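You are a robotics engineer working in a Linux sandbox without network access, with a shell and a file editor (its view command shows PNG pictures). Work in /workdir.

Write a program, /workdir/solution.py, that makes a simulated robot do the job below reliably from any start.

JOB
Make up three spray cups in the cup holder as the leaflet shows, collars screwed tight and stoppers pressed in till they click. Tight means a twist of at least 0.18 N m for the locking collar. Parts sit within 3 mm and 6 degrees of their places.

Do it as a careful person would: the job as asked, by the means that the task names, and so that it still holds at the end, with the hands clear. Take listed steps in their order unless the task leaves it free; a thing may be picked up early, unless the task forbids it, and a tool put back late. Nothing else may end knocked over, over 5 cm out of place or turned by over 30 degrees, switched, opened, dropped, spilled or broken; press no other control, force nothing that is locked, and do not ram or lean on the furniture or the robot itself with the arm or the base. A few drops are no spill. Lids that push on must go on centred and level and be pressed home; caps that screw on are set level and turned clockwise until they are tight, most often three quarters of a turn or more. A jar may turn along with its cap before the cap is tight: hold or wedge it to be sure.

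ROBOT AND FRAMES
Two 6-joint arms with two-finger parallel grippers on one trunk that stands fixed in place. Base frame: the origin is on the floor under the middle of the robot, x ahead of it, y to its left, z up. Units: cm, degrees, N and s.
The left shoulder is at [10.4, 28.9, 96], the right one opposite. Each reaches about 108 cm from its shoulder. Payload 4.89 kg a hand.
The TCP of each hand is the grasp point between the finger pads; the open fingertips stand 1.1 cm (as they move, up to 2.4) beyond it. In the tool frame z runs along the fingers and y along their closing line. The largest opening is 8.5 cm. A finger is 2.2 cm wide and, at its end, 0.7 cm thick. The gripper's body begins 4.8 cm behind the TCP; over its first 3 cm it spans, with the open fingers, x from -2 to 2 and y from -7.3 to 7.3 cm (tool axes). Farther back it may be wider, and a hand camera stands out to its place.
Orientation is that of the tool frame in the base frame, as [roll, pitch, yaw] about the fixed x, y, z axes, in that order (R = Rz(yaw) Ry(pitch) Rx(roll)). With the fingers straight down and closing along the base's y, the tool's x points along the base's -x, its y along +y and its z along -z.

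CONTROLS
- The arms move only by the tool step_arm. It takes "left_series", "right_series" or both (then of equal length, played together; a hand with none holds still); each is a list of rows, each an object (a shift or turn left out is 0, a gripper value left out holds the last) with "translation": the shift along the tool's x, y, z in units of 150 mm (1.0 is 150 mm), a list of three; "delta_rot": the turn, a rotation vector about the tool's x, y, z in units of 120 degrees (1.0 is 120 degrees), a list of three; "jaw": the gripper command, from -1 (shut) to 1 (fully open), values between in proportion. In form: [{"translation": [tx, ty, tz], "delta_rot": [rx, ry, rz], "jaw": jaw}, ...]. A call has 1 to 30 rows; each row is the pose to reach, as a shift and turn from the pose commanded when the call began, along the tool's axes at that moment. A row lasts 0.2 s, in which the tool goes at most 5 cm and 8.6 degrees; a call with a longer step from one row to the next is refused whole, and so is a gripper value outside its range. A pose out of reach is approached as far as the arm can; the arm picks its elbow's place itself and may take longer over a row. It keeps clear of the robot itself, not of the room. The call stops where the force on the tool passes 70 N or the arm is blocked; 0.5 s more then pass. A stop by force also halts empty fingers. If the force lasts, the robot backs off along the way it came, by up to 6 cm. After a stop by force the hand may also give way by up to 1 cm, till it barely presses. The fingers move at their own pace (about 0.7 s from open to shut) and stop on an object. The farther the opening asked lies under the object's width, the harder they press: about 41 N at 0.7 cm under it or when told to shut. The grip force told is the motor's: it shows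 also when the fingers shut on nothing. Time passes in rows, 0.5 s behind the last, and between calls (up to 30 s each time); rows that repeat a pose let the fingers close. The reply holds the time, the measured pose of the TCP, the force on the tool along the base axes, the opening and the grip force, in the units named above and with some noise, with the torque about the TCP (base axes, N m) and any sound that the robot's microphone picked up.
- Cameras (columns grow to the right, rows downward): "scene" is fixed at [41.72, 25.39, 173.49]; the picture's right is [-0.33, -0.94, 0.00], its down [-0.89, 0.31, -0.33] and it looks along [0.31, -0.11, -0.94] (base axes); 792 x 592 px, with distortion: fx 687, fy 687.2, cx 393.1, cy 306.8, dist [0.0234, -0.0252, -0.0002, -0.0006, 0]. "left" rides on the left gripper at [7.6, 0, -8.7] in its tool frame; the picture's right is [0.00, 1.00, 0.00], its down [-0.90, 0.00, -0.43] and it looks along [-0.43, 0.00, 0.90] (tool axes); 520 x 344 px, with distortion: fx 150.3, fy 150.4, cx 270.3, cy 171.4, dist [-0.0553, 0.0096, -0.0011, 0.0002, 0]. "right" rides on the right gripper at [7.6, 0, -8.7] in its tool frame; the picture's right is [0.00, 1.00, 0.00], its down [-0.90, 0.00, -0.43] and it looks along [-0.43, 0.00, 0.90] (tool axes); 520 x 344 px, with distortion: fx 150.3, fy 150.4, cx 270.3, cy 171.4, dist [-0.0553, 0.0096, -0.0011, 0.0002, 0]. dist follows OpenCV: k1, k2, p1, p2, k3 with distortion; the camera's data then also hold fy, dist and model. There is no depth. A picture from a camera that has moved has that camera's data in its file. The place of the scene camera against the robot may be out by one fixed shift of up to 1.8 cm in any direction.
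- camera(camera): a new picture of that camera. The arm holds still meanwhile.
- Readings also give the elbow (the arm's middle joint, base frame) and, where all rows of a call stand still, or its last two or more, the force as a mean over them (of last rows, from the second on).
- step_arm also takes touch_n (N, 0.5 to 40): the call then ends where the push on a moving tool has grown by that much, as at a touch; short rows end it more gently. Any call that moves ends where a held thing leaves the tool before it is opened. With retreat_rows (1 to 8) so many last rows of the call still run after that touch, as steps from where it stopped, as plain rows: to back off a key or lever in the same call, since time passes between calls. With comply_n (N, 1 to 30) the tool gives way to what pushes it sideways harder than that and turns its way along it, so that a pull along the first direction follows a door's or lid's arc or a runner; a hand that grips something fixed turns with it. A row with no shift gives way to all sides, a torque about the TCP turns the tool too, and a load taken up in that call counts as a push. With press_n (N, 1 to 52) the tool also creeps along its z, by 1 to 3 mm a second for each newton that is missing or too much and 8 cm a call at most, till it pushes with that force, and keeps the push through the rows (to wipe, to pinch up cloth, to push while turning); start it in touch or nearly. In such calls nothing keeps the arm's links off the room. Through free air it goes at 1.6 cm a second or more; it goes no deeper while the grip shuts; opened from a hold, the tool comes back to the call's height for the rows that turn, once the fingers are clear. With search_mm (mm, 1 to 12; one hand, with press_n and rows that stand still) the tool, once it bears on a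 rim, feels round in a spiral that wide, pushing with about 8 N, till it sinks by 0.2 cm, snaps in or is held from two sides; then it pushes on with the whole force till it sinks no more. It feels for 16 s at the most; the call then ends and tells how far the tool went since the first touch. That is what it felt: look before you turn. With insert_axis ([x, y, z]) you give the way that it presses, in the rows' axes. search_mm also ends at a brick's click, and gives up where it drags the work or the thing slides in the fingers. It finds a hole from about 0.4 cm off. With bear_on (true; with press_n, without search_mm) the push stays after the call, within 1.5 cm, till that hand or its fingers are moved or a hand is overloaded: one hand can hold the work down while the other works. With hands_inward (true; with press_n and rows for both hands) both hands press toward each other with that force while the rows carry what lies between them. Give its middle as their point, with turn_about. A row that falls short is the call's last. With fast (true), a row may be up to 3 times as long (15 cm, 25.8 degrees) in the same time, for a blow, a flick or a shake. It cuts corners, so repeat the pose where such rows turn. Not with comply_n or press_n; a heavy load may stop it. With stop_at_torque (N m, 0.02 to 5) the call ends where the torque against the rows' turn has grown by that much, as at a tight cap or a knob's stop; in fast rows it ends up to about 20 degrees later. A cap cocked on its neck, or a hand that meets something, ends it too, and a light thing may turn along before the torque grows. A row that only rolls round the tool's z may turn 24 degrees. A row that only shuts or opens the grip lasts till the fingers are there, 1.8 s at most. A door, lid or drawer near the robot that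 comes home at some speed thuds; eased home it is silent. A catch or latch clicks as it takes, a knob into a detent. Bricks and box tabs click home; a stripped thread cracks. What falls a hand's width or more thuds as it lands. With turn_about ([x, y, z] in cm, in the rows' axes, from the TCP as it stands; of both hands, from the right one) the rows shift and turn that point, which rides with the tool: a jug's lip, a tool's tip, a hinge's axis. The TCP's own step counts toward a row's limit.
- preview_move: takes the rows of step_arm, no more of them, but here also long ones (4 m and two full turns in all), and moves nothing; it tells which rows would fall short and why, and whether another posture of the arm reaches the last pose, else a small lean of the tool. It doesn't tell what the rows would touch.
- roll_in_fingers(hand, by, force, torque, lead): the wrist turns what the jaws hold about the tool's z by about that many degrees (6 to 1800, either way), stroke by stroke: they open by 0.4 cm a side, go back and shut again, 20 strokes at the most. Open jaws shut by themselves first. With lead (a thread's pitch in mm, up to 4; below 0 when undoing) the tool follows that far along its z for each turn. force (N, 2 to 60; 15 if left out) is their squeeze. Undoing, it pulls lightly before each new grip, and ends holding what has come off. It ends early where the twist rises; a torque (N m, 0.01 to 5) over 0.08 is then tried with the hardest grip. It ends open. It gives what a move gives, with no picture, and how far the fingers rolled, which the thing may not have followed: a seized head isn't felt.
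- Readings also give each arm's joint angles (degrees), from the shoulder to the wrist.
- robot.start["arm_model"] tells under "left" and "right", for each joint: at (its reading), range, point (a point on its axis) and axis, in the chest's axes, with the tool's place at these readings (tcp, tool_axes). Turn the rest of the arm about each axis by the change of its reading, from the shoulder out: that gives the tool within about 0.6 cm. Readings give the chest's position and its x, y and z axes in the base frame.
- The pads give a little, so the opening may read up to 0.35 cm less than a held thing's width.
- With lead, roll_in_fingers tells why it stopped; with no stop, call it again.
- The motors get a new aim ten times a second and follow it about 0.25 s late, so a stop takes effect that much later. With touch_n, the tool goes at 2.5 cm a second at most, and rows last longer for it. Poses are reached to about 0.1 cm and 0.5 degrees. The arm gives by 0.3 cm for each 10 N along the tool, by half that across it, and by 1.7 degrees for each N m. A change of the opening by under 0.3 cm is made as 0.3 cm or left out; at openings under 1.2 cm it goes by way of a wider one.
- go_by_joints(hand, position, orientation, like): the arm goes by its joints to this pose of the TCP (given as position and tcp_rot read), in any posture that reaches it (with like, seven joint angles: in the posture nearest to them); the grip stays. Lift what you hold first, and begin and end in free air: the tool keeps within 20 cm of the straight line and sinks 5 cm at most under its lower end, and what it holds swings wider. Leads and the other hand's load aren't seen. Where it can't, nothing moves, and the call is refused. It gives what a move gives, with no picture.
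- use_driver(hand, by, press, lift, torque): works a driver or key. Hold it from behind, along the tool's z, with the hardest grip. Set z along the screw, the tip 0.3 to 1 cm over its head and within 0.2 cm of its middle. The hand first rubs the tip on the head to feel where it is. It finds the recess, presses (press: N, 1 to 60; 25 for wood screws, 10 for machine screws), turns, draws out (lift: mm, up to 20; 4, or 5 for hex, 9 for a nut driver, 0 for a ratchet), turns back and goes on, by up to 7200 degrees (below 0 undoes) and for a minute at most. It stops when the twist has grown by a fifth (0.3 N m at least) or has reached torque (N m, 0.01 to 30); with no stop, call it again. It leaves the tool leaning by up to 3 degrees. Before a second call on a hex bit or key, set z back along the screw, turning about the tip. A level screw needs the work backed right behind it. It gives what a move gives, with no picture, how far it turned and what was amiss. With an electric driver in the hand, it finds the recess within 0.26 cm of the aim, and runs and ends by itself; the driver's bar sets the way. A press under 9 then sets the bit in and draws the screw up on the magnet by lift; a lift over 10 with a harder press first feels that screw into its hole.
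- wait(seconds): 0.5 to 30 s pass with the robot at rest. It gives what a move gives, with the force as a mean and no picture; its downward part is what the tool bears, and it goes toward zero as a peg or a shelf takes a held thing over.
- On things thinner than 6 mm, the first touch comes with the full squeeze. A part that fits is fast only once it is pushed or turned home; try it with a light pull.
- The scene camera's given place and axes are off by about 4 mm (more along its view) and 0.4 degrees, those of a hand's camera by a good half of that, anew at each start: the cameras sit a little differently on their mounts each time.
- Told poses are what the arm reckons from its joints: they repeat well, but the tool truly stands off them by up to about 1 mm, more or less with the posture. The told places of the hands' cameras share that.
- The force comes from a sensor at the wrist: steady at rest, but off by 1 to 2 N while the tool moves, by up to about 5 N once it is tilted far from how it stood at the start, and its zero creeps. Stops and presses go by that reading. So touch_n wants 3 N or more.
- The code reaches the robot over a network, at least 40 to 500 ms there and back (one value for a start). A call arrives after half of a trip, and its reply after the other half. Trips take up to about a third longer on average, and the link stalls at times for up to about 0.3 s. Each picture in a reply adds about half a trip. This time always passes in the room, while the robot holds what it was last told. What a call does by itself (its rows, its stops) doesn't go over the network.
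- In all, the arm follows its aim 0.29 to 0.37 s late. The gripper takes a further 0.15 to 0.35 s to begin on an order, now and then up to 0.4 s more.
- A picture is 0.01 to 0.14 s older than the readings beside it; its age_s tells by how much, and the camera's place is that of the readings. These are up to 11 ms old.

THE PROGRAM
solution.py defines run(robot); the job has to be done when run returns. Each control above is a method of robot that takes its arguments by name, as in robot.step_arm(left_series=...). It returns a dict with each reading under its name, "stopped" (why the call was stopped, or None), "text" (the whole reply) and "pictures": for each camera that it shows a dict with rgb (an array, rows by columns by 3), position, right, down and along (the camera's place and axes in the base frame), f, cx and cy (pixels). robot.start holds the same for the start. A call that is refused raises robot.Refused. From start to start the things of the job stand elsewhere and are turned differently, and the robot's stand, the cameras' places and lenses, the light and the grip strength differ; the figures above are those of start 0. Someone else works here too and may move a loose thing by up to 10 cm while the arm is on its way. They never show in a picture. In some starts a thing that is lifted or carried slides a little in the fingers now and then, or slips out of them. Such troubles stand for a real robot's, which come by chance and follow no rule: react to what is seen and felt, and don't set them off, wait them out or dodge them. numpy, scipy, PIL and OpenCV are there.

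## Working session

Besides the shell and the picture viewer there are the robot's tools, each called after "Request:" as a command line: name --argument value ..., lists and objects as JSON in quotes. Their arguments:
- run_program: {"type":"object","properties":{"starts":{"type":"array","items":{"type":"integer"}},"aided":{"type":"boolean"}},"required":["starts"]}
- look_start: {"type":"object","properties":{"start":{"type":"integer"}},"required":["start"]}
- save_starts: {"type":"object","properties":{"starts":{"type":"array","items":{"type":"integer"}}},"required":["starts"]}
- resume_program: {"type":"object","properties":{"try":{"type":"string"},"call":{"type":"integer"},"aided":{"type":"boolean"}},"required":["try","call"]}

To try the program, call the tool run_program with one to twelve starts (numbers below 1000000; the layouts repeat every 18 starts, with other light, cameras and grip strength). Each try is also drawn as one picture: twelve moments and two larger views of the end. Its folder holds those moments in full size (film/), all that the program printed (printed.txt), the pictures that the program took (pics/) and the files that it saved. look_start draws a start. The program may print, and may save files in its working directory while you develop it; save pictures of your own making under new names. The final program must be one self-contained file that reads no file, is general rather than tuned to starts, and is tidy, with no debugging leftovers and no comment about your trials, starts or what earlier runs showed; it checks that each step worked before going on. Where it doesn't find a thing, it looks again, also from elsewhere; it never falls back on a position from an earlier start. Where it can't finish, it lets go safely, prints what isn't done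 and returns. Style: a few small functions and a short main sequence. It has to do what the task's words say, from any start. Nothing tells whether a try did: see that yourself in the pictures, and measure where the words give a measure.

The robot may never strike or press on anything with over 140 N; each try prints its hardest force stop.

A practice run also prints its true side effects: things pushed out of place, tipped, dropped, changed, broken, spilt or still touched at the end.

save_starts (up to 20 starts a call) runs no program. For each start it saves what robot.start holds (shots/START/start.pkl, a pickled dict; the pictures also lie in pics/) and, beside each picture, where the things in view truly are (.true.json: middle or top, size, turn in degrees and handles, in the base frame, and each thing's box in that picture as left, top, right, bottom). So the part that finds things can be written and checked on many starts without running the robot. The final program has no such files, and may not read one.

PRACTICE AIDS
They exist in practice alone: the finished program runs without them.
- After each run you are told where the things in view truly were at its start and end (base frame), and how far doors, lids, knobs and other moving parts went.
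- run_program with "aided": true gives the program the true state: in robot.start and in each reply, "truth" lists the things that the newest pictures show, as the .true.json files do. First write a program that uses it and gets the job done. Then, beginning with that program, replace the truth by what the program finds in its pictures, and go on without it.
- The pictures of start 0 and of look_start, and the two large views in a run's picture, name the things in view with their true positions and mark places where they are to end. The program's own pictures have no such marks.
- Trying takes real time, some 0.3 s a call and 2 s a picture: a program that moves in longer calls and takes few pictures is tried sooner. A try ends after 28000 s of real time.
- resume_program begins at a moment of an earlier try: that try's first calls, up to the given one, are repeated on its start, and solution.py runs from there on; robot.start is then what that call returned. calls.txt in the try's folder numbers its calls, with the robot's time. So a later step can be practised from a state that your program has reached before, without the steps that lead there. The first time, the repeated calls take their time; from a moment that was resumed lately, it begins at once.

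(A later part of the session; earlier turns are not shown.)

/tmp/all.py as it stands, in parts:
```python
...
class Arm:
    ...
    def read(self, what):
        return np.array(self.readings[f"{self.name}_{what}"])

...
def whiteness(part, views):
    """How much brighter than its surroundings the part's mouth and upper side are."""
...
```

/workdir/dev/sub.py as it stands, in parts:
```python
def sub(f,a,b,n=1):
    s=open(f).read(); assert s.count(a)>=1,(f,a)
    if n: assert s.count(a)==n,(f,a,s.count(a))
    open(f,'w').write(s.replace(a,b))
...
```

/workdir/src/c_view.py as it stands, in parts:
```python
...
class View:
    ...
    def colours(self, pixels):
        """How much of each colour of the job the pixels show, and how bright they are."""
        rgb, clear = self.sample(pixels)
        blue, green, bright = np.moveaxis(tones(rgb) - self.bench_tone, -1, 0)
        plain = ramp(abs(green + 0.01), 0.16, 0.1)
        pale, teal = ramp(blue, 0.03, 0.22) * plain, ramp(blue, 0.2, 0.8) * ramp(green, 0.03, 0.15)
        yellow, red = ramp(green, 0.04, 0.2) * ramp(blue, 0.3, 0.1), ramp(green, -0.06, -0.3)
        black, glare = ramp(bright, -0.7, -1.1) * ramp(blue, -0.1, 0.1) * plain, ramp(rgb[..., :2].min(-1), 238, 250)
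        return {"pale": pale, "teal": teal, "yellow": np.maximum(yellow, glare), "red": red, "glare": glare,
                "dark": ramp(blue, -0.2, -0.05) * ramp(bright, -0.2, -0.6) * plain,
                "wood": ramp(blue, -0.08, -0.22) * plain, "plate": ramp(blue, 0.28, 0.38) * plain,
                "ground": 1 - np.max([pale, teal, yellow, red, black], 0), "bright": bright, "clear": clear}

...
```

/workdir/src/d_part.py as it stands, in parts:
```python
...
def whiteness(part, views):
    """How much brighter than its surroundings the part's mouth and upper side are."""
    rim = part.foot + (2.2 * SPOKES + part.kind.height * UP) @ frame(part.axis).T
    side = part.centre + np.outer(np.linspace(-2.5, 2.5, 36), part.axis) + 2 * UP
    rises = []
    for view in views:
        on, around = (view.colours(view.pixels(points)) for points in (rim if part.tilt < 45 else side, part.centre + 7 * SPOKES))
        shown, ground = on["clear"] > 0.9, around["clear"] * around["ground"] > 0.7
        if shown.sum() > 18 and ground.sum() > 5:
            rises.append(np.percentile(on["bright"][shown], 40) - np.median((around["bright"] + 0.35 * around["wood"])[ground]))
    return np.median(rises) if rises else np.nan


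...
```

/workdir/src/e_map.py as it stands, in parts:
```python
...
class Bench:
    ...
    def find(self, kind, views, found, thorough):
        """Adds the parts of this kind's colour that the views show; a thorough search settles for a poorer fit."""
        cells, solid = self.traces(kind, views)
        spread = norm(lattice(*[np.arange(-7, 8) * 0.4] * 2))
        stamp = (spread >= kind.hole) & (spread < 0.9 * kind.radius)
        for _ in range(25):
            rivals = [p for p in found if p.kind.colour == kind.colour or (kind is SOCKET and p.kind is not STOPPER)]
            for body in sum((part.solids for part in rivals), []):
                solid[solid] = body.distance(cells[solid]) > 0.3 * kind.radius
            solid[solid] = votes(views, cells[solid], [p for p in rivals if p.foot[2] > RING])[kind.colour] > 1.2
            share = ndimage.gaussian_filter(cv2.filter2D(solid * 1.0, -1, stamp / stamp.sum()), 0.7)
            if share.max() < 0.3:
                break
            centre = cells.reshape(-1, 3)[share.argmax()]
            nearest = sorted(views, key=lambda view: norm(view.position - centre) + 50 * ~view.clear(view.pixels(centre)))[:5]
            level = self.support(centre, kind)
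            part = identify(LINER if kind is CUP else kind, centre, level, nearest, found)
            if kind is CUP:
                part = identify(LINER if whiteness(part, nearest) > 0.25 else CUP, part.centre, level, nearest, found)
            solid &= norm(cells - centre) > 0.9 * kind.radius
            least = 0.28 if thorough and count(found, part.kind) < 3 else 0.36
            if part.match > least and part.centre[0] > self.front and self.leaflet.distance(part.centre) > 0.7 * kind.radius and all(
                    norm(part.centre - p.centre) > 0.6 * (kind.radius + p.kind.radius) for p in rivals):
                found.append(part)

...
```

```bash
cd /workdir && cat src/g_job.py
```

```text
# ---------------------------------------------------------------- the job

# What shows from above on a stack of 0 to 5 parts: the height, the bright and dark radii, and the least contrast.
MARKS = [(RING, RING_RADII, 0.55), (82.2, (2.42, 2.2, 2.68), 0.08), (82.3, (2.25, 1.9, 2.65), 0.46),
         *[(85.2, (0.63, 0.41), 0.2)] * 2, (86.9,)]
ABOVE = Grip(0, -7.6, 3.5, 6, 180), Grip(20, -3.7, 3.5, 6, 180, 0.3)
SWEEPS = ((-6, 19), (-6, 38), (5, 38), (5, 19)), ((-14, 30), (-1, 41), (1, 28), (2, 6), (-12, 4))
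NUDGES = np.array([[0, 0, 0], *0.18 * heading(np.array([0, 180, 60, 240, 120, 300])), [0.42, 0, 0], [-0.42, 0, 0]])
TIGHT = 0.3


class Job:
    """The steps of the job, done with both arms."""

    def __init__(self, robot):
        readings = dict(robot.start)
        self.arms = [Arm(robot, name, readings) for name in ("left", "right")]
        self.bench, self.setbacks, self.dice = None, 0, np.random.default_rng(0)

    def other(self, arm):
        return self.arms[arm is self.arms[0]]

    def go(self, arm, position, axes, opening=None):
        """Takes the hand to the pose through free air."""
        bends = route(self.bench, arm, (position, axes), max(opening or 0, arm.opening)) if self.bench else ()
        for pose in *bends, (position, axes):
            if arm.off(*pose) > 0.25 or (opening is not None and abs(opening - arm.opening) > 0.3):
                sinks = pose[0][2] < min(arm.pose[0][2] - 1, 90)
                stopped = arm.move(*pose, opening, **({"touch_n": 15} if sinks else {}))
                if stopped or (arm.load and not arm.holds):
                    raise Trouble(stopped or "the part slipped out")
        if arm.off(position, axes) > 0.6:
            raise Trouble(f"the {arm.name} arm fell short")

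    def park(self, arm):
        """Takes the hand out of the other's way."""
        self.go(arm, arm.rings[1] * [1, 1, 0] + [-10, 38 * arm.side, 98], DOWN)

    def sweep(self, arm, offsets):
        """Views of the arm's side of the bench."""
        views = []
        for x, y in offsets:
            self.go(arm, *arm.drawn_in(arm.rings[1] * [1, 1, 0] + [x, y * arm.side, 96], DOWN), 8.5)
            views.append(arm.look())
        self.park(arm)
        return views

    def calibrate(self, arm):
        """Finds the holder and calibrates the arm's camera on its rings; returns the first view."""
        for x, y in (75, 18), (62, 8), (82, 5):
            self.go(arm, *arm.drawn_in(np.array([x, y * arm.side, 106]), DOWN))
            views = [arm.look()]
            rings = find_holder(views[0])
            if rings is not None:
                break
        else:
            raise Trouble("the holder is not in sight")
        place = rings[1] * [1, 1, 0] + [-5, 3 * arm.side, 89]
        self.go(arm, place + 12 * UP, DOWN)
        self.go(arm, place, DOWN)
        for roll in -135, -45, 45, 135:
            arm.roll_to(roll)
            views.append(arm.look())
        arm.roll_to(0)
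        arm.mount, arm.rings = calibrate(views, rings)
        self.go(arm, place + 7 * UP, DOWN)
        return views[0]

    def set_up(self):
        for arm in self.arms:
            self.go(arm, np.array([65, 30 * arm.side, 106]), DOWN, 8.5)
        views = []
        for arm in self.arms:
            views += [self.calibrate(arm), *self.sweep(arm, SWEEPS[0])]
        self.bench = Bench(np.mean([arm.rings for arm in self.arms], 0), views)
        self.bench.find_parts(views)

    def survey(self):
        """Finds the loose parts anew; where one is missing, looks from more places."""
        views = []
        for offsets in SWEEPS:
            for arm in self.arms:
                self.park(self.other(arm))
                views += self.sweep(arm, offsets)
            self.bench.find_parts(views, thorough=offsets is SWEEPS[-1])
            if self.bench.complete:
                return

    def review(self, kind):
        """Takes note of parts, up to this kind, that have fallen into their places."""
        for index, stack in enumerate(self.bench.stacks):
            if len(stack) <= KINDS.index(kind):
                arm = self.turner(index)
                stack.append(self.bench.seat(index))
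                try:
                    self.sight(arm, index)
                except Trouble:
                    stack.pop()

    def look_down(self, arm, point):
        """A view of the point from straight above, if the hand can get there."""
        options = ways(self.bench, [arm], Part(CUP, point, UP), ABOVE)
        if options:
            self.go(arm, *min(options.values(), key=lambda way: way[0])[1], 7)
            return arm.look()

    def sight(self, arm, index):
        """The middle of the top of the stack, as the arm's camera sees it."""
        stack = self.bench.stacks[index]
        height, *mark = MARKS[len(stack)]
        expected = np.r_[arm.rings[index, :2], height]
        view = self.look_down(arm, expected)
        centre = view and (find_ring(view, expected, *mark) if mark else expected)
        if centre is None or norm(centre - expected) > 0.45 or (stack and coverage(stack[-1], view, stack[-1].kind.colour) < 0.7):
            raise Misplaced("the top of the stack is not as it should be")
        return centre[:2]

    def approach(self, move):
        """Brings the open hand near the part and looks again; tells whether the part lies as it was thought to."""
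        bench, arm, part = self.bench, move.arm, move.part
        position, axes = move.start
        slanted = part.tilt > 20 or angle(axes[:, 2], -UP) > 20
        above = slanted and self.look_down(arm, part.centre + (part.centre[2] - part.lowest) * UP)
        watched = [other for other in bench.loose if norm(other.centre - part.centre) < (0.1 if self.setbacks else 16)]
        if not (above and gone(watched, above)):
            self.go(arm, position - BACK * axes[:, 2], axes, min(move.grip.width + 2.5, 8.5))
        views = [view for view in (above, arm.look()) if view]
        if gone(watched, views[0]):
            raise Trouble("a part is no longer where it was")
        others = [other for other in bench.parts if other is not part]
        seen = identify(part.kind, part.centre, bench.support(part.centre, part.kind), [*views, *part.views][:4], others, part)
        same = norm(seen.centre - part.centre) < 0.6 and angle(seen.axis, part.axis) < 15
        part.foot, part.axis, part.views = seen.foot, seen.axis, seen.views
        return same

    def pick(self, move):
        arm, part, grip = move.arm, move.part, move.grip
        positions, axes = grip.poses(part)
        nearest = np.einsum("nij,ij->n", axes, move.start[1]).argmax()
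        position, axes = positions[nearest], axes[nearest]
        arm.move(position - (BACK - 1) * axes[:, 2], axes, grip.width + SLACK)
        if arm.move(position, axes, pace=0.4, touch_n=6):
            raise Trouble(f"the hand met something at the {part.kind.name}")
        arm.grip(grip.width - 0.8)
        if not arm.holds or abs(arm.opening + part.kind.give - grip.width) > (0.5 if part.kind is STOPPER else 0.3):
            raise Trouble(f"the {part.kind.name} is not in the fingers as it should be")
        self.bench.loose.remove(part)
        arm.load, arm.errand = part.within(*arm.pose), move
        arm.shift(2 * UP, pace=1)

    def lower(self, arm, goal, axes):
        """Lowers the load until it touches; tells how far above the goal it then is."""
        arm.move(*arm.over(goal, -0.25, axes), pace=0.15, touch_n=4)
        if not arm.holds:
            raise Trouble("the part slipped out")
        return arm.load.moved(*arm.pose).foot[2] - goal.foot[2]

    def release(self, arm):
        arm.grip(arm.errand.grip.width + SLACK)
        arm.load = None
        arm.shift(UP - BACK * arm.pose[1][:, 2], pace=2)

    def lay_down(self, arm, goal, axes):
        """Sets the load down on the bench, to be taken up again."""
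        self.go(arm, *arm.over(goal, 2, axes))
        self.lower(arm, goal, axes)
        self.release(arm)
        self.bench.loose.append(identify(goal.kind, goal.centre, self.bench.level(goal.centre), [arm.look()], (), goal))

    def insert(self, arm, goal, rise, axes):
        """Lowers the load into its seat from so high; where it bears on a rim, tries again a little to the side."""
        self.go(arm, *arm.over(goal, rise, axes))
        for nudge in NUDGES @ frame(unit(np.cross(axes[:, 1], UP)))[:, ::-1].T:
            aim = replace(goal, foot=goal.foot + nudge)
            arm.move(*arm.over(aim, rise, axes), pace=0.5)
            rise = self.lower(arm, aim, axes) + 0.7
            if rise < 1.15:
                return self.release(arm)
            arm.shift(0.7 * UP, pace=0.3)
        raise Trouble(f"the {goal.kind.name} does not go in")

    def bring(self, index):
        """Moves a loose part onto the stack, or nearer to that end."""
        bench, seat = self.bench, self.bench.seat(index)
        move = min(plan(bench, self.arms, seat), key=lambda move: move.cost + self.setbacks * self.dice.random())
        arm = move.arm
        self.park(self.other(arm))
        if move.goal is seat:
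            seat.foot[:2] = self.sight(arm, index)
        if not self.approach(move):
            return
        self.pick(move)
        if move.goal is not seat:
            return self.lay_down(arm, move.goal, move.end[1])
        drop = 1.25 + 1.1 * np.sin(np.radians(move.grip.lean)) if seat.kind is LINER else 0
        goal = replace(seat, foot=seat.foot + drop * UP)
        self.insert(arm, goal, bench.top(index) + 1.3 - goal.foot[2], move.end[1])
        bench.stacks[index].append(seat)
        if seat.kind in (CUP, LINER, LID):
            self.sight(arm, index)

    def install(self, kind, index):
        """Builds the stack up to a part of this kind; after a setback it looks again and goes on from what it finds."""
        self.setbacks, stack = 0, self.bench.stacks[index]
        finish = {COLLAR: self.screw, STOPPER: self.press}.get(kind, lambda index: None)
        while self.setbacks < 8:
            try:
                if self.setbacks:
                    self.let_go()
                    self.review(kind)
                    self.survey()
                for _ in range(6):
                    if len(stack) <= KINDS.index(kind):
                        self.bring(index)
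                    if len(stack) > KINDS.index(kind):
                        return finish(index)
            except Trouble as trouble:
                print(f"{kind.name} {index + 1}: {trouble}")
                screwed_on = kind is STOPPER and stack[-1].kind is COLLAR
                if isinstance(trouble, Misplaced) and stack and not screwed_on:
                    stack.pop()
            self.setbacks += 1
        raise Trouble(f"{kind.name} {index + 1} could not be put in place")

    def let_go(self):
        """Puts back what a hand still carries, opens the hands and backs them off."""
        for arm in self.arms:
            if arm.load and arm.holds:
                self.lay_down(arm, arm.errand.part, arm.errand.start[1])
            arm.load = None
            if arm.opening < 7:
                arm.grip(arm.opening + 1.2)
            if arm.pose[0][2] < 88:
                arm.shift(-4 * arm.pose[1][:, 2], touch_n=15)

    def turner(self, index):
        """The arm that comes straight down on the stack with most ease; the other is sent out of its way."""
        arm = min(self.arms, key=lambda arm: arm.stretch(arm.rings[index] + 10 * UP, -UP))
        self.park(self.other(arm))
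        return arm

    def turn_collar(self, arm, place, roll, work):
        """Grips the collar with the last joint at that angle, does the work, lets go and gives the work's result."""
        arm.roll_to(roll)
        if arm.move(place, arm.axes_at(place, -UP, roll), pace=0.5, touch_n=8):
            raise Misplaced("the hand met something at the collar")
        arm.grip(0)
        if not 5.5 < arm.opening < 6.1:
            raise Misplaced("the collar is not on its cup")
        result = work()
        arm.grip(7)
        arm.move(place + 2.6 * UP, arm.axes_at(place, -UP, arm.roll(*arm.pose)))
        return result

    def tighten(self, arm, degrees):
        """Turns until the collar resists, then a little further; tells whether the twist was enough."""
        rest = arm.read("moment")[2]
        if arm.spin(degrees, 2, stop_at_torque=0.25):
            for _ in range(4):
                arm.spin(2.5, 1)
                if abs(arm.read("moment")[2] - rest) > TIGHT:
                    return True
        return False

    def screw(self, index):
        """Runs the collar down with one hand, then tightens it while the other holds the cup."""
        arm = self.turner(index)
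        helper = self.other(arm)
        place = np.r_[self.sight(arm, index), 84.05]
        self.go(arm, place + 2.6 * UP, arm.axes_at(place, -UP, 0), 7)
        for degrees in 325, 160:
            self.turn_collar(arm, place, -165, lambda: arm.spin(degrees, 14, press_n=13, stop_at_torque=0.3))
        bearing = -10 * helper.side
        far = arm.roll(place, turn((bearing + 180) * UP) @ DOWN)
        first, last = max(((max(far + k - 35, -168), min(far + k + 35, 168)) for k in (-360, 0, 360)), key=np.diff)
        arm.roll_to(first)
        axes = turn(bearing * UP) @ turn([0, -58, 0]) @ DOWN
        hold = place + helper.rings[index] - arm.rings[index] - 5.35 * UP + 0.3 * heading(bearing) - 2.2 * axes[:, 2]
        self.go(helper, hold - 12 * axes[:, 2], axes, 6.2)
        if helper.move(hold - 5.5 * axes[:, 2], axes) or helper.move(hold, axes, pace=0.5, touch_n=8):
            raise Trouble("the hand met something at the cup")
        helper.grip(0)
        tight = any(self.turn_collar(arm, place, first, lambda: self.tighten(arm, min(last - first - 10, 58))) for _ in range(16))
        helper.grip(6.2)
        helper.shift(-12 * axes[:, 2], pace=2)
        self.park(helper)
        if not tight:
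            raise Trouble("the collar does not get tight")

    def clicked(self):
        """Whether a click has been heard for each stopper that is in a spout."""
        return sum(arm.snaps for arm in self.arms) >= sum(len(stack) == len(KINDS) for stack in self.bench.stacks)

    def press(self, index):
        """Presses the stopper with the shut fingertips until it clicks."""
        arm = self.turner(index)
        place = np.r_[self.bench.stacks[index][-1].foot[:2], 89.35]
        self.go(arm, place + 1.5 * UP, arm.axes_at(place, -UP, 0), 0)
        touched = arm.shift(-2.1 * UP, pace=0.2, touch_n=4)
        for force in 25, 34, 44:
            if touched and not self.clicked():
                arm.step([{}] * 8, press_n=force)
        arm.shift(5 * UP)
        if not self.clicked():
            raise Misplaced("the stopper did not click")


def run(robot):
    job = Job(robot)
    try:
        job.set_up()
        for kind in KINDS:
            for index in (0, 1, 2) if kind in (CUP, LINER) else (2, 1, 0):
                job.install(kind, index)
    except (Trouble, robot.Refused) as trouble:
        print("Not finished:", trouble)
    with contextlib.suppress(Trouble, robot.Refused):
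        job.let_go()
        for arm in job.arms if job.bench else ():
            job.park(arm)
```

```bash
cd /workdir && cat dev/mk.sh dev/hooks.py dev/stress.py dev/wrap.py dev/sub.py dev/off.py dev/cases.py dev/rundet.sh dev/det.py; ls runs | tail -30; df -h . | tail -1
```

```text
cd /workdir; if [ -n "$1" ]; then (cat src/*.py dev/hooks.py; sed "s/_STRESS_/$1/" dev/stress.py; cat dev/wrap.py) > solution.py; else cat src/*.py dev/hooks.py dev/wrap.py > solution.py; fi
python -c "import ast;ast.parse(open('solution.py').read())"; cat src/*.py | wc -l


# ---- dev hooks
np.set_printoptions(precision=2,suppress=True,linewidth=200)
_NAMES={CUP:'outer cup',LINER:'cup liner',LID:'strainer lid',COLLAR:'locking collar',STOPPER:'spout stopper'}
def _t(p):
    c=[t for t in PROXY.truth or [] if t['name']==_NAMES[p.kind]]
    if not c: return '-'
    t=min(c,key=lambda t:norm(p.centre-t['centre'])); return f"err {p.centre-t['centre']} tilt {p.tilt:.0f}/{t['tilt']}"
def _hook(cls,name,before=None,after=None):
    f=getattr(cls,name) if cls else globals()[name]
    def g(*a,**k):
        old=PROXY.tag; PROXY.tag=name
        if before: before(*a,**k)
        try: r=f(*a,**k)
        finally: PROXY.tag=old
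        if after: after(r,*a,**k)
        return r
    setattr(cls,name,g) if cls else globals().__setitem__(name,g)
def _n(*a): PROXY.note(f"t{PROXY.last['clock']:.0f} c{PROXY.n}",*a)
def _pose(arm,p): return f"tilt {angle(p[1][:,2],-UP):.0f} roll {arm.roll(*p):.0f}"
def _plan(j,m): _n('PLAN',m.part.kind.name,m.part.centre,f'{m.part.tilt:.0f}',m.arm.name,'lean',m.grip.lean,'h',m.grip.height,'tw',m.grip.twist,f'cost {m.cost:.1f}','|',_pose(m.arm,m.start),'->',m.goal.centre,_pose(m.arm,m.end),'' if norm(j.bench.rings[:,:2]-m.goal.foot[:2]).min()<1 else 'STAGE')
_hook(Bench,'find_parts',after=lambda r,b,v,**k:_n('FOUND',' '.join(f"{k.name}:{sum(p.kind is k for p in b.loose)}" for k in KINDS),'sock',len(b.sockets),'minmatch',round(min([p.match for p in b.loose],default=0),2)))
def _ring(c,view,guess,radii=RING_RADII,least=0):
    PROXY.score=None if c is None else round(float(ring_scores(view,c[None],radii)[0][0]),2)
_hook(None,'find_ring',after=_ring)
_hook(Job,'sight',after=lambda c,j,arm,i:_n('sight',arm.name,i,len(j.bench.stacks[i]),c-arm.rings[i,:2],PROXY.score,_t(replace(j.bench.stacks[i][-1],foot=np.r_[c[:2],j.bench.stacks[i][-1].foot[2]])) if j.bench.stacks[i] else arm.rings[i]))
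_hook(Job,'approach',before=_plan,after=lambda r,j,m:_n('approach',r,f'{m.part.match:.2f}',_t(m.part)))
_hook(Job,'pick',after=lambda r,j,m:_n('picked',round(m.arm.opening+m.part.kind.give-m.grip.width,2),m.arm.read('finger_force')))
def _pre(j,a,*k):
    if PROXY.truth is not None: PROXY.camera(camera=a.name); _n('load',_t(a.load.moved(*a.pose)))
_hook(Job,'lower',before=_pre,after=lambda r,j,a,g,*k:_n('lowered short',np.round(r,2),'F',a.read('contact_force'),'BLOCKED' if r>.45 else ''))
_hook(Job,'tighten',after=lambda r,j,a,d:_n('tighten',r,a.read('moment')[2]))
_hook(Job,'screw',after=lambda r,j,i:_n('screwed'))
_hook(Job,'press',after=lambda r,j,i:_n('pressed'))
_hook(Job,'survey',before=lambda j:PROXY.seen.clear(),after=lambda r,j:_near(r,j)); _hook(Job,'set_up'); _hook(Job,'lay_down')
_print=print
def print(*a,**k):
    _print(*a,**k)
    if 'file' not in k: _n('PRINT',*a)
def _near(r,j):
    m=j.bench.middle*[1,1,0]
    for t in PROXY.seen.values():
        if t['name'] in _NAMES.values():
            known=[p for p in j.bench.parts if _NAMES.get(p.kind)==t['name'] and norm(p.centre-t['centre'])<.7]
            at=np.subtract(t['centre'],m)
            if not known: _n('UNSEEN',t['name'],at,t['tilt'])
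            elif known[0] in j.bench.loose and abs(at[0])<7 and abs(at[1])<15: _n('STRAY',t['name'],at,_t2(known[0],t),f'{known[0].match:.2f}')
    for p in j.bench.loose:
        if PROXY.seen and not any(_NAMES[p.kind]==t['name'] and norm(p.centre-t['centre'])<.7 for t in PROXY.seen.values()): _n('GHOST',p.kind.name,p.centre-m,f'{p.tilt:.0f} {p.match:.2f}')
def _t2(p,t): return f"err {p.centre-t['centre']} tilt {p.tilt:.0f}/{t['tilt']}"
_hook(Job,'review',before=lambda j,k:setattr(PROXY,'was',[len(s) for s in j.bench.stacks]),after=lambda r,j,k:PROXY.was!=[len(s) for s in j.bench.stacks] and _n('ADOPTED',PROXY.was,[len(s) for s in j.bench.stacks]))


# ---- dev only: lets a load go now and then, to practise the recovery
STRESS=_STRESS_
_step=Arm.step; _S={'errand':None,'at':None,'rows':0}
_rng=np.random.default_rng()
def _stress_step(arm,rows,**o):
    if arm.load and arm.holds and PROXY.tag!='pick' and arm.errand is not None:
        if _S['errand'] is not arm.errand:
            _S['errand']=arm.errand
            toseat=arm.errand.goal.foot[2]==SEAT[arm.errand.goal.kind]
            _S['at']=_rng.choice([1.0,2.5,4,6,9,-1,-1]) if toseat and _rng.random()<STRESS else None
        if _S['at'] is not None:
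            p,ax=arm.pose; goal=arm.errand.goal
            for k,row in enumerate(rows):
                q=p+ax@np.multiply(row.get('translation',[0,0,0]),15); a2=ax@turn(np.multiply(row.get('delta_rot',[0,0,0]),120))
                d=norm((arm.load.moved(q,a2).foot-goal.foot)[:2])
                if d<_S['at'] or (_S['at']<0 and 'touch_n' in o):
                    k=max(k-1,0)
                    rows=[dict(r,jaw=min((arm.opening+1.2)/4.25-1,1)) if j>=k else r for j,r in enumerate(rows)]
                    _n('DROP',goal.kind.name,_S['at'],'row',k,'of',len(rows)); _S['at']=None
                    r=_step(arm,rows,**o); _step(arm,[{}]*3); return r
    return _step(arm,rows,**o)
Arm.step=_stress_step


# ---- dev wrapper
import pickle as _pk, time as _time, traceback as _tb
class _Proxy:
    def __init__(s,robot):
        s.r=robot; s.start=robot.start; s.Refused=robot.Refused; s.log=open('log.txt','w'); s.shots=open('shots.pkl','wb'); s.k=0; s.last=dict(robot.start); s.n=0; s.truth=robot.start.get('truth'); s.t0=_time.time(); s.tag=''; s.seen={}
    def note(s,*a): print('#',*a,file=s.log,flush=True)
    def __getattr__(s,name):
        def f(**k):
            r=getattr(s.r,name)(**k); s.n+=1
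            s.last.update({a:b for a,b in r.items() if a!='pictures'})
            if r.get('truth'): s.truth=r['truth']; s.seen.update({(t['name'],*np.round(t['centre'])):t for t in r['truth']} if name=='camera' else {})
            l=s.last
            if name=='camera':
                pic=dict(r['pictures'][k['camera']]); pic['rgb']=cv2.imencode('.png',pic['rgb'])[1]
                _pk.dump([dict({a:b for a,b in l.items() if a not in('pictures','text','arm_model')},pic=pic,cam=k['camera'],n=s.n,tag=s.tag)],s.shots); s.shots.flush(); s.k+=1
                print(s.n,'camera',k['camera'],'shot',s.k-1,file=s.log,flush=True)
            else:
                hs=[h for h in('left','right') if h+'_series' in k or k.get('hand')==h] or ['left','right']
                extra=[x[:110] for x in r['text'].split('\n') if not x.startswith(('left_','right_','chest','clock','left j','right j'))]
                for h in hs:
                    print(s.n,f"t{l['clock']} r{_time.time()-s.t0:.0f}",h[0].upper(),len(k.get(h+'_series',[])),{a:(np.round(b,2).tolist() if a=='insert_axis' else b) for a,b in k.items() if 'series' not in a} or '',l[h+'_position'],l[h+'_tcp_rot'],'F',l[h+'_contact_force'],'M',l[h+'_moment'],'o',l[h+'_opening'],l[h+'_finger_force'],*extra,file=s.log,flush=True)
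            return r
        return f
_run=run
def run(robot):
    global PROXY
    PROXY=_Proxy(robot)
    _pk.dump({a:b for a,b in robot.start.items() if a!='pictures'},open('start.pkl','wb'))
    _run(PROXY)
    import resource; PROXY.note('END MB',resource.getrusage(0).ru_maxrss//1024)
def sub(f,a,b,n=1):
    s=open(f).read(); assert s.count(a)>=1,(f,a)
    if n: assert s.count(a)==n,(f,a,s.count(a))
    open(f,'w').write(s.replace(a,b))
A,B,C,D,M,P,J=['/workdir/src/'+n+'.py' for n in('a_base','b_arm','c_view','d_part','e_map','f_plan','g_job')]
# offline access to the program's code and to saved shots
import sys,glob,types,time; sys.path.insert(0,'/workdir/dev')
from data import *; from mont import mont
exec(compile(''.join(open(f).read() for f in sorted(glob.glob('/workdir/src/*.py'))),'/tmp/all.py','exec')); open('/tmp/all.py','w').write(''.join(open(f).read() for f in sorted(glob.glob('/workdir/src/*.py'))))
np.set_printoptions(precision=2,suppress=True,linewidth=200)
class Rec:
    def __init__(s,n):
        s.S=shots(n); s.st=start(n); s.rd=dict(s.st); rb=types.SimpleNamespace(start=s.st)
        if 'arm_model' not in s.st: s.st['arm_model']={'left':{'point':[[6,42,0]]},'right':{'point':[[6,-42,0]]}}
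        s.arms={k:Arm(rb,k,s.rd) for k in('left','right')}
    def view(s,k):
        sh=s.S[k]; s.rd.update(sh); v=View(sh['pic'],s.arms[sh['cam']]); v.shot=sh; return v
    def views(s,cam,tag): return [s.view(k) for k,sh in enumerate(s.S) if sh['cam']==cam and sh['tag'].startswith(tag)]
def flip(im): return np.ascontiguousarray(im[::-1,::-1])
def classes(v):
    C=v.colours(lattice(np.arange(344.),np.arange(520.))[...,::-1]); im=np.zeros((344,520,3))
    for k,c in dict(pale=(255,255,255),teal=(0,200,200),yellow=(255,255,0),red=(255,0,0),wood=(120,70,20),dark=(-100,-100,0)).items(): im+=C[k][...,None]*c
    return (np.clip(im,0,255)*(0.3+0.7*C['clear'][...,None])).astype(np.uint8)
NAMES={'outer cup':CUP,'cup liner':LINER,'strainer lid':LID,'locking collar':COLLAR,'spout stopper':STOPPER}
def truths(sh): return [t for t in sh['truth'] if t['name'] in NAMES]
def calibrated(n):
    r=Rec(n); hx,hy=r.S[-1]['holder']; r.rings=np.array([[hx,hy+d,RING] for d in(-8.8,0,8.8)])
    for cam in('left','right'): r.arms[cam].mount,r.arms[cam].rings=calibrate(r.views(cam,'first')+r.views(cam,'calib'),r.rings)
    return r
def draw(v,parts,scale=2,col=(255,0,255)):
    im=cv2.resize(v.lens['rgb'],None,fx=scale,fy=scale,interpolation=cv2.INTER_CUBIC)
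    for p in parts:
        for u in v.pixels(p.outline(v.position)[0]): cv2.circle(im,tuple(((u+.5)*scale-.5).round().astype(int).tolist()),0 if scale<3 else 1,col,-1)
    return im
def crop(v,p,half=45,scale=5,parts=None):
    u=v.pixels(p.centre).round().astype(int); im=draw(v,parts if parts is not None else [p],scale)
    im=np.pad(im,((half*scale,)*2,(half*scale,)*2,(0,0)))
    return flip(im[u[1]*scale:(u[1]+2*half)*scale,u[0]*scale:(u[0]+2*half)*scale])
def replay(run):
    r=Rec(run)
    for cam in('left','right'):
        ks=[k for k,sh in enumerate(r.S) if sh['cam']==cam and sh['tag']=='set_up'][:5]; V=[r.view(k) for k in ks]
        r.arms[cam].mount,r.arms[cam].rings=calibrate(V,find_holder(V[0]))
    return r
def pose_of(sh): return np.array(sh[sh['cam']+'_position']),Rotation.from_euler('xyz',sh[sh['cam']+'_tcp_rot'],degrees=True).as_matrix()
def state(run,call):
    """the bench as the last survey before that call saw it"""
    r=replay(run); A=[r.view(k) for k in range(18) if k not in (1,2,3,4,10,11,12,13)]
    b=Bench(np.mean([a.rings for a in r.arms.values()],0),A)
    ks=[k for k,sh in enumerate(r.S) if sh['n']<=call and sh['tag']=='survey']; last=[ks[-1]]
    for k in ks[-2::-1]:
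        sh=r.S[last[0]]
        if sh['cam']=='left' and norm(np.subtract(sh['left_position'],b.middle)[:2]-[-6,19])<1: break
        last.insert(0,k)
    V=[r.view(k) for k in last]; T=list({(t['name'],*np.round(t['centre'])):t for v in V for t in truths(v.shot)}.values())
    done=open(f'/workdir/runs/{run}/log.txt').read().split(f'\n{r.S[last[0]]["n"]} camera')[0]
    for i,ring in enumerate(b.rings):
        for kind in KINDS:
            z={CUP:78.6,LINER:78.9,LID:83.4,COLLAR:82.2,STOPPER:85.6}[kind]
            t=[t for t in T if NAMES[t['name']] is kind and norm(np.subtract(t['centre'],[*ring[:2],z])*[1,1,4])<.35]
            if t or any(NAMES[t['name']] in KINDS[KINDS.index(kind)+1:] and norm(np.subtract(t['centre'],ring)[:2])<.3 and t['tilt']<3 and kind.colour=='pale' for t in T): b.stacks[i].append(b.seat(i))
            else: break
    return r,b,V,T
def report(b,T):
    for p in b.loose:
        t=min(T,key=lambda t:norm(p.centre-t['centre'])); e=norm(p.centre-t['centre'])
        bad=e>.35 or NAMES[t["name"]] is not p.kind or abs(p.tilt-t['tilt'])>8
        if bad or p.match<.45: print('   ','FALSE' if e>2 else 'BAD' if bad else 'low',p.kind.name,(p.centre-b.middle*[1,1,0]).round(1),round(p.tilt),round(p.match,2),*(['|',t['name'],(p.centre-t['centre']).round(1),t['tilt']] if e<2 else []))
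    for t in T:
        if not any(norm(p.centre-t['centre'])<1.5 and p.kind is NAMES[t['name']] for p in b.parts): print('    MISSED',t['name'],(t['centre']-b.middle*[1,1,0]).round(1),t['tilt'])
exec(open('/workdir/dev/off.py').read())
import pickle
CASES=[(100,169),(101,269),(102,421),(102,575),(102,626),(102,684),(102,813),(103,400),(103,440),(103,645),(104,241),(104,673),(105,368),(105,601),(106,390),(107,501),(108,164),(108,270),(109,338),(110,380),(111,407),(111,479)]
out={}
for s,c in CASES:
    r,b,V,T=state(f'021_start{s}',c); t0=time.time(); b.find_parts(V,len(V)>8)
    print(s,c,len(V),[len(x) for x in b.stacks],b.middle[:2],round(time.time()-t0)); report(b,T)
cd /workdir; rm -f /tmp/looks.txt; (python dev/det.py 18 19 20 21 22 23 24 25 > /tmp/d1 2>&1 & python dev/det.py 26 27 28 29 30 31 32 > /tmp/d2 2>&1; wait); cat /tmp/d1 /tmp/d2 | cut -c1-200 | head -90
exec(open('/workdir/dev/off.py').read())
import resource
for n in sys.argv[1:]:
    if '_' in n:
        r=replay(n); A=[r.view(k) for k in range(18) if k not in (1,2,3,4,10,11,12,13)]
    else:
        r=calibrated(int(n)); A=sum([r.views(c,'survey')+r.views(c,'first') for c in('left','right')],[])
    t1=time.time(); b=Bench(r.arms['left'].rings,A); t2=time.time()
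    b.find_parts(A); P=b.loose; lf=b.leaflet; e=lf.centre-b.middle-lf.axes@[8,0,10]
    T=list({tuple(t['centre']):t for v in A for t in truths(v.shot)}.values()); E=[]
    print(n,'front',(b.front-b.middle[0]).round(1),'wall',(b.left-b.middle[1]).round(1),'leaf',e[0].round(1),(e[1]+np.array([-1,1])*lf.half[1]).round(1),'boards',[(np.array(d.half[:2])*2).round(1).tolist() for d in b.boards],'t',round(t2-t1,1),round(time.time()-t2,1),'sock',len(b.sockets),'MB',resource.getrusage(0).ru_maxrss//1024)
    for p in P:
        t=min(T,key=lambda t:norm(p.centre-t['centre'])); e=norm(p.centre-t['centre'])
        bad=e>.35 or NAMES[t["name"]] is not p.kind or abs(p.tilt-t['tilt'])>8
        if bad or p.match<.45: print('   ','FALSE' if e>2 else 'BAD' if bad else 'low',p.kind.name,p.centre.round(1),round(p.tilt),round(p.match,2),*(['|',t['name'],t['centre'],t['tilt']] if e<2 else []))
    for t in T:
        if not any(norm(p.centre-t['centre'])<1.5 for p in P): print('    MISSED',t['name'],t['centre'],t['tilt'])
019_start40
019_start42
019_start44
019_start46
019_start48
019_start49
020_start51
020_start52
020_start53
020_start56
020_start58
020_start59
020_start60
020_start61
020_start62
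020_start65
020_start66
020_start67
021_start100
021_start101
021_start102
021_start103
021_start104
021_start105
021_start106
021_start107
021_start108
021_start109
021_start110
021_start111
/dev/vda        252G  4.9G   77G   7% /
```

```bash
cd /workdir && cp -r src src_v3 && python - <<'E'
exec(open('dev/sub.py').read())
sub(C,'''"ground": 1 - np.max([pale, teal, yellow, red, black], 0), "bright": bright, "clear": clear}''','''"ground": 1 - np.max([pale, teal, yellow, red, black], 0), "blue": blue, "bright": bright, "clear": clear}''')
sub(D,'''            rises.append(np.percentile(on["bright"][shown], 40) - np.median((around["bright"] + 0.35 * around["wood"])[ground]))
''','''            white = on["bright"] - 4 * np.maximum(on["blue"] - 0.3, 0)
            rises.append(np.percentile(white[shown], 30) - np.median((around["bright"] + 0.35 * around["wood"])[ground]))
''')
sub(D,'''"""How much brighter than its surroundings the part's mouth and upper side are."""''','''"""How much brighter than its surroundings the part's mouth and upper side are, less what is bluish."""''')
sub(M,'whiteness(part, nearest) > 0.25','whiteness(part, nearest) > 0.2')
E
(timeout 560 python dev/cases.py > /tmp/c1 2>&1 &  timeout 560 python dev/det.py 021_start100 021_start101 021_start102 021_start103 021_start104 021_start105 021_start106 021_start107 021_start108 021_start109 021_start110 021_start111 > /tmp/c2 2>&1; wait); cat /tmp/c1; cut -c1-200 /tmp/c2
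```

```text
100 169 18 [1, 1, 0] [77.95 -0.99] 9
    low cup [ 8.7 11.7 76.3] 87 0.41 | outer cup [-0.1 -0.   0. ] 87
101 269 8 [2, 2, 1] [72.93 -1.07] 17
    low liner [-7.  10.  76.8] 94 0.45 | cup liner [-0.  -0.1  0.1] 94
102 421 8 [2, 3, 3] [82.95  4.01] 7
    BAD stopper [  5.4 -28.6  76.5] 180 0.51 | spout stopper [ 0.1 -0.1  0.1] 0
102 575 18 [3, 3, 3] [82.95  4.01] 6
    BAD collar [-8.7  4.1 74.7] 0 0.41 | locking collar [ 0.1  0.  -0.1] 180
    MISSED locking collar [-7.3  2.6 76. ] 26
102 626 18 [3, 3, 3] [82.95  4.01] 7
    low collar [-8.1  4.9 74.9] 180 0.32 | locking collar [ 0.1 -0.   0.1] 180
    MISSED locking collar [-7.7  3.3 76.1] 28
102 684 18 [3, 3, 3] [82.95  4.01] 7
    low collar [-8.1  5.  74.9] 180 0.33 | locking collar [0.  0.1 0.1] 180
    MISSED locking collar [-7.5  2.8 75.9] 25
102 813 18 [3, 3, 3] [82.95  4.01] 7
    low collar [-8.1  5.  74.9] 180 0.33 | locking collar [0.  0.1 0.1] 180
    MISSED locking collar [-7.5  2.8 75.9] 25
103 400 8 [2, 2, 3] [67.9  -1.03] 7
103 440 8 [2, 3, 3] [67.9  -1.03] 6
103 645 8 [3, 3, 4] [67.9  -1.03] 5
104 241 8 [2, 2, 1] [77.92 -0.98] 8
    low liner [ 0.4 16.5 77.3] 85 0.4 | cup liner [-0.1 -0.2  0.1] 83
104 673 8 [4, 4, 5] [77.92 -0.98] 4
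    BAD stopper [-0.  -0.1 86.1] 180 0.42 | spout stopper [0.1 0.1 0.4] 0
105 368 8 [2, 3, 3] [72.86 -1.01] 6
105 601 8 [3, 3, 4] [72.86 -1.01] 6
106 390 18 [2, 2, 1] [77.91  3.89] 7
    MISSED cup liner [ 1.1  8.8 83.9] 35
107 501 8 [3, 4, 4] [82.95  3.96] 5
    BAD collar [ 0.1 -8.7 82.6] 180 0.61 | locking collar [0.2 0.  0.1] 0
    low stopper [  5.  -28.8  76.5] 0 0.4 | spout stopper [-0.1 -0.1  0.1] 0
108 164 18 [1, 0, 0] [82.88  9.01] 10
    MISSED outer cup [-2.3  1.2 81. ] 0
108 270 8 [1, 0, 0] [82.88  9.01] 9
    BAD stopper [  5.4 -28.5  76.5] 180 0.58 | spout stopper [0.  0.  0.1] 0
109 338 8 [2, 2, 1] [72.9  9. ] 7
110 380 8 [3, 3, 3] [67.93  3.93] 6
111 407 8 [3, 3, 3] [67.86  3.96] 5
    BAD stopper [  5.4 -28.5  76.6] 180 0.56 | spout stopper [-0.1 -0.1  0.2] 0
    BAD stopper [  5.4 -19.7  76.7] 180 0.61 | spout stopper [-0.1 -0.   0.3] 0
111 479 8 [3, 3, 3] [67.86  3.96] 5
    BAD stopper [  5.4 -19.7  76.7] 180 0.61 | spout stopper [-0.1 -0.   0.3] 0
    BAD stopper [  5.4 -28.5  76.6] 180 0.59 | spout stopper [-0.1 -0.   0.2] 0
021_start100 front -22.5 wall 60.0 leaf 11.6 [-19.6  22.2] boards [[25.2, 21.4], [23.6, 16.5]] t 0.2 10.1 sock 3 MB 291
021_start101 front -22.5 wall 60.0 leaf 12.7 [-25.6  16.6] boards [[25.4, 21.4], [17.0, 24.0]] t 0.3 17.5 sock 4 MB 368
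021_start102 front -23.0 wall 60.0 leaf 13.1 [-21.6  20.2] boards [[25.0, 21.6], [17.0, 24.0]] t 0.2 9.7 sock 1 MB 405
021_start103 front -22.5 wall 60.0 leaf 12.8 [-21.6  20.4] boards [[25.6, 21.4], [23.8, 16.4]] t 0.2 10.4 sock 2 MB 433
    MISSED cup liner [75.6, 18.3, 77.3] 59
021_start104 front -22.5 wall 60.0 leaf 12.5 [-21.4  20.2] boards [[24.9, 21.5], [23.6, 16.6]] t 0.2 11.4 sock 4 MB 433
021_start105 front -22.5 wall 60.0 leaf 10.4 [-17.8  24.2] boards [[25.2, 21.4], [24.0, 16.7]] t 0.2 11.9 sock 1 MB 433
021_start106 front -25.5 wall 60.0 leaf 11.2 [-17.  25.] boards [[23.8, 17.0], [25.0, 21.6]] t 0.3 9.4 sock 2 MB 433
021_start107 front -23.0 wall 60.0 leaf 13.1 [-18.6  23.4] boards [[25.0, 21.6], [16.6, 23.6]] t 0.3 10.4 sock 4 MB 433
    low cup [72.7 23.2 78.8] 0 0.38 | outer cup [72.5, 23.4, 78.8] 0
021_start108 front -22.5 wall 60.0 leaf 12.6 [-24.6  17.6] boards [[25.0, 21.6], [16.6, 24.0]] t 0.2 10.5 sock 2 MB 433
021_start109 front -22.5 wall 60.0 leaf 12.9 [-23.6  18.4] boards [[27.2, 21.6], [23.8, 16.8]] t 0.2 9.2 sock 4 MB 433
021_start110 front -23.0 wall 60.0 leaf 10.6 [-25.6  16.4] boards [[24.6, 21.4], [16.6, 24.2]] t 0.2 7.7 sock 1 MB 433
021_start111 front -23.0 wall 60.0 leaf 12.3 [-17.8  24.2] boards [[24.6, 21.4], [23.8, 16.7]] t 0.2 8.5 sock 2 MB 433
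```

```bash
cd /workdir && sh dev/mk.sh
```

```text
1208
```

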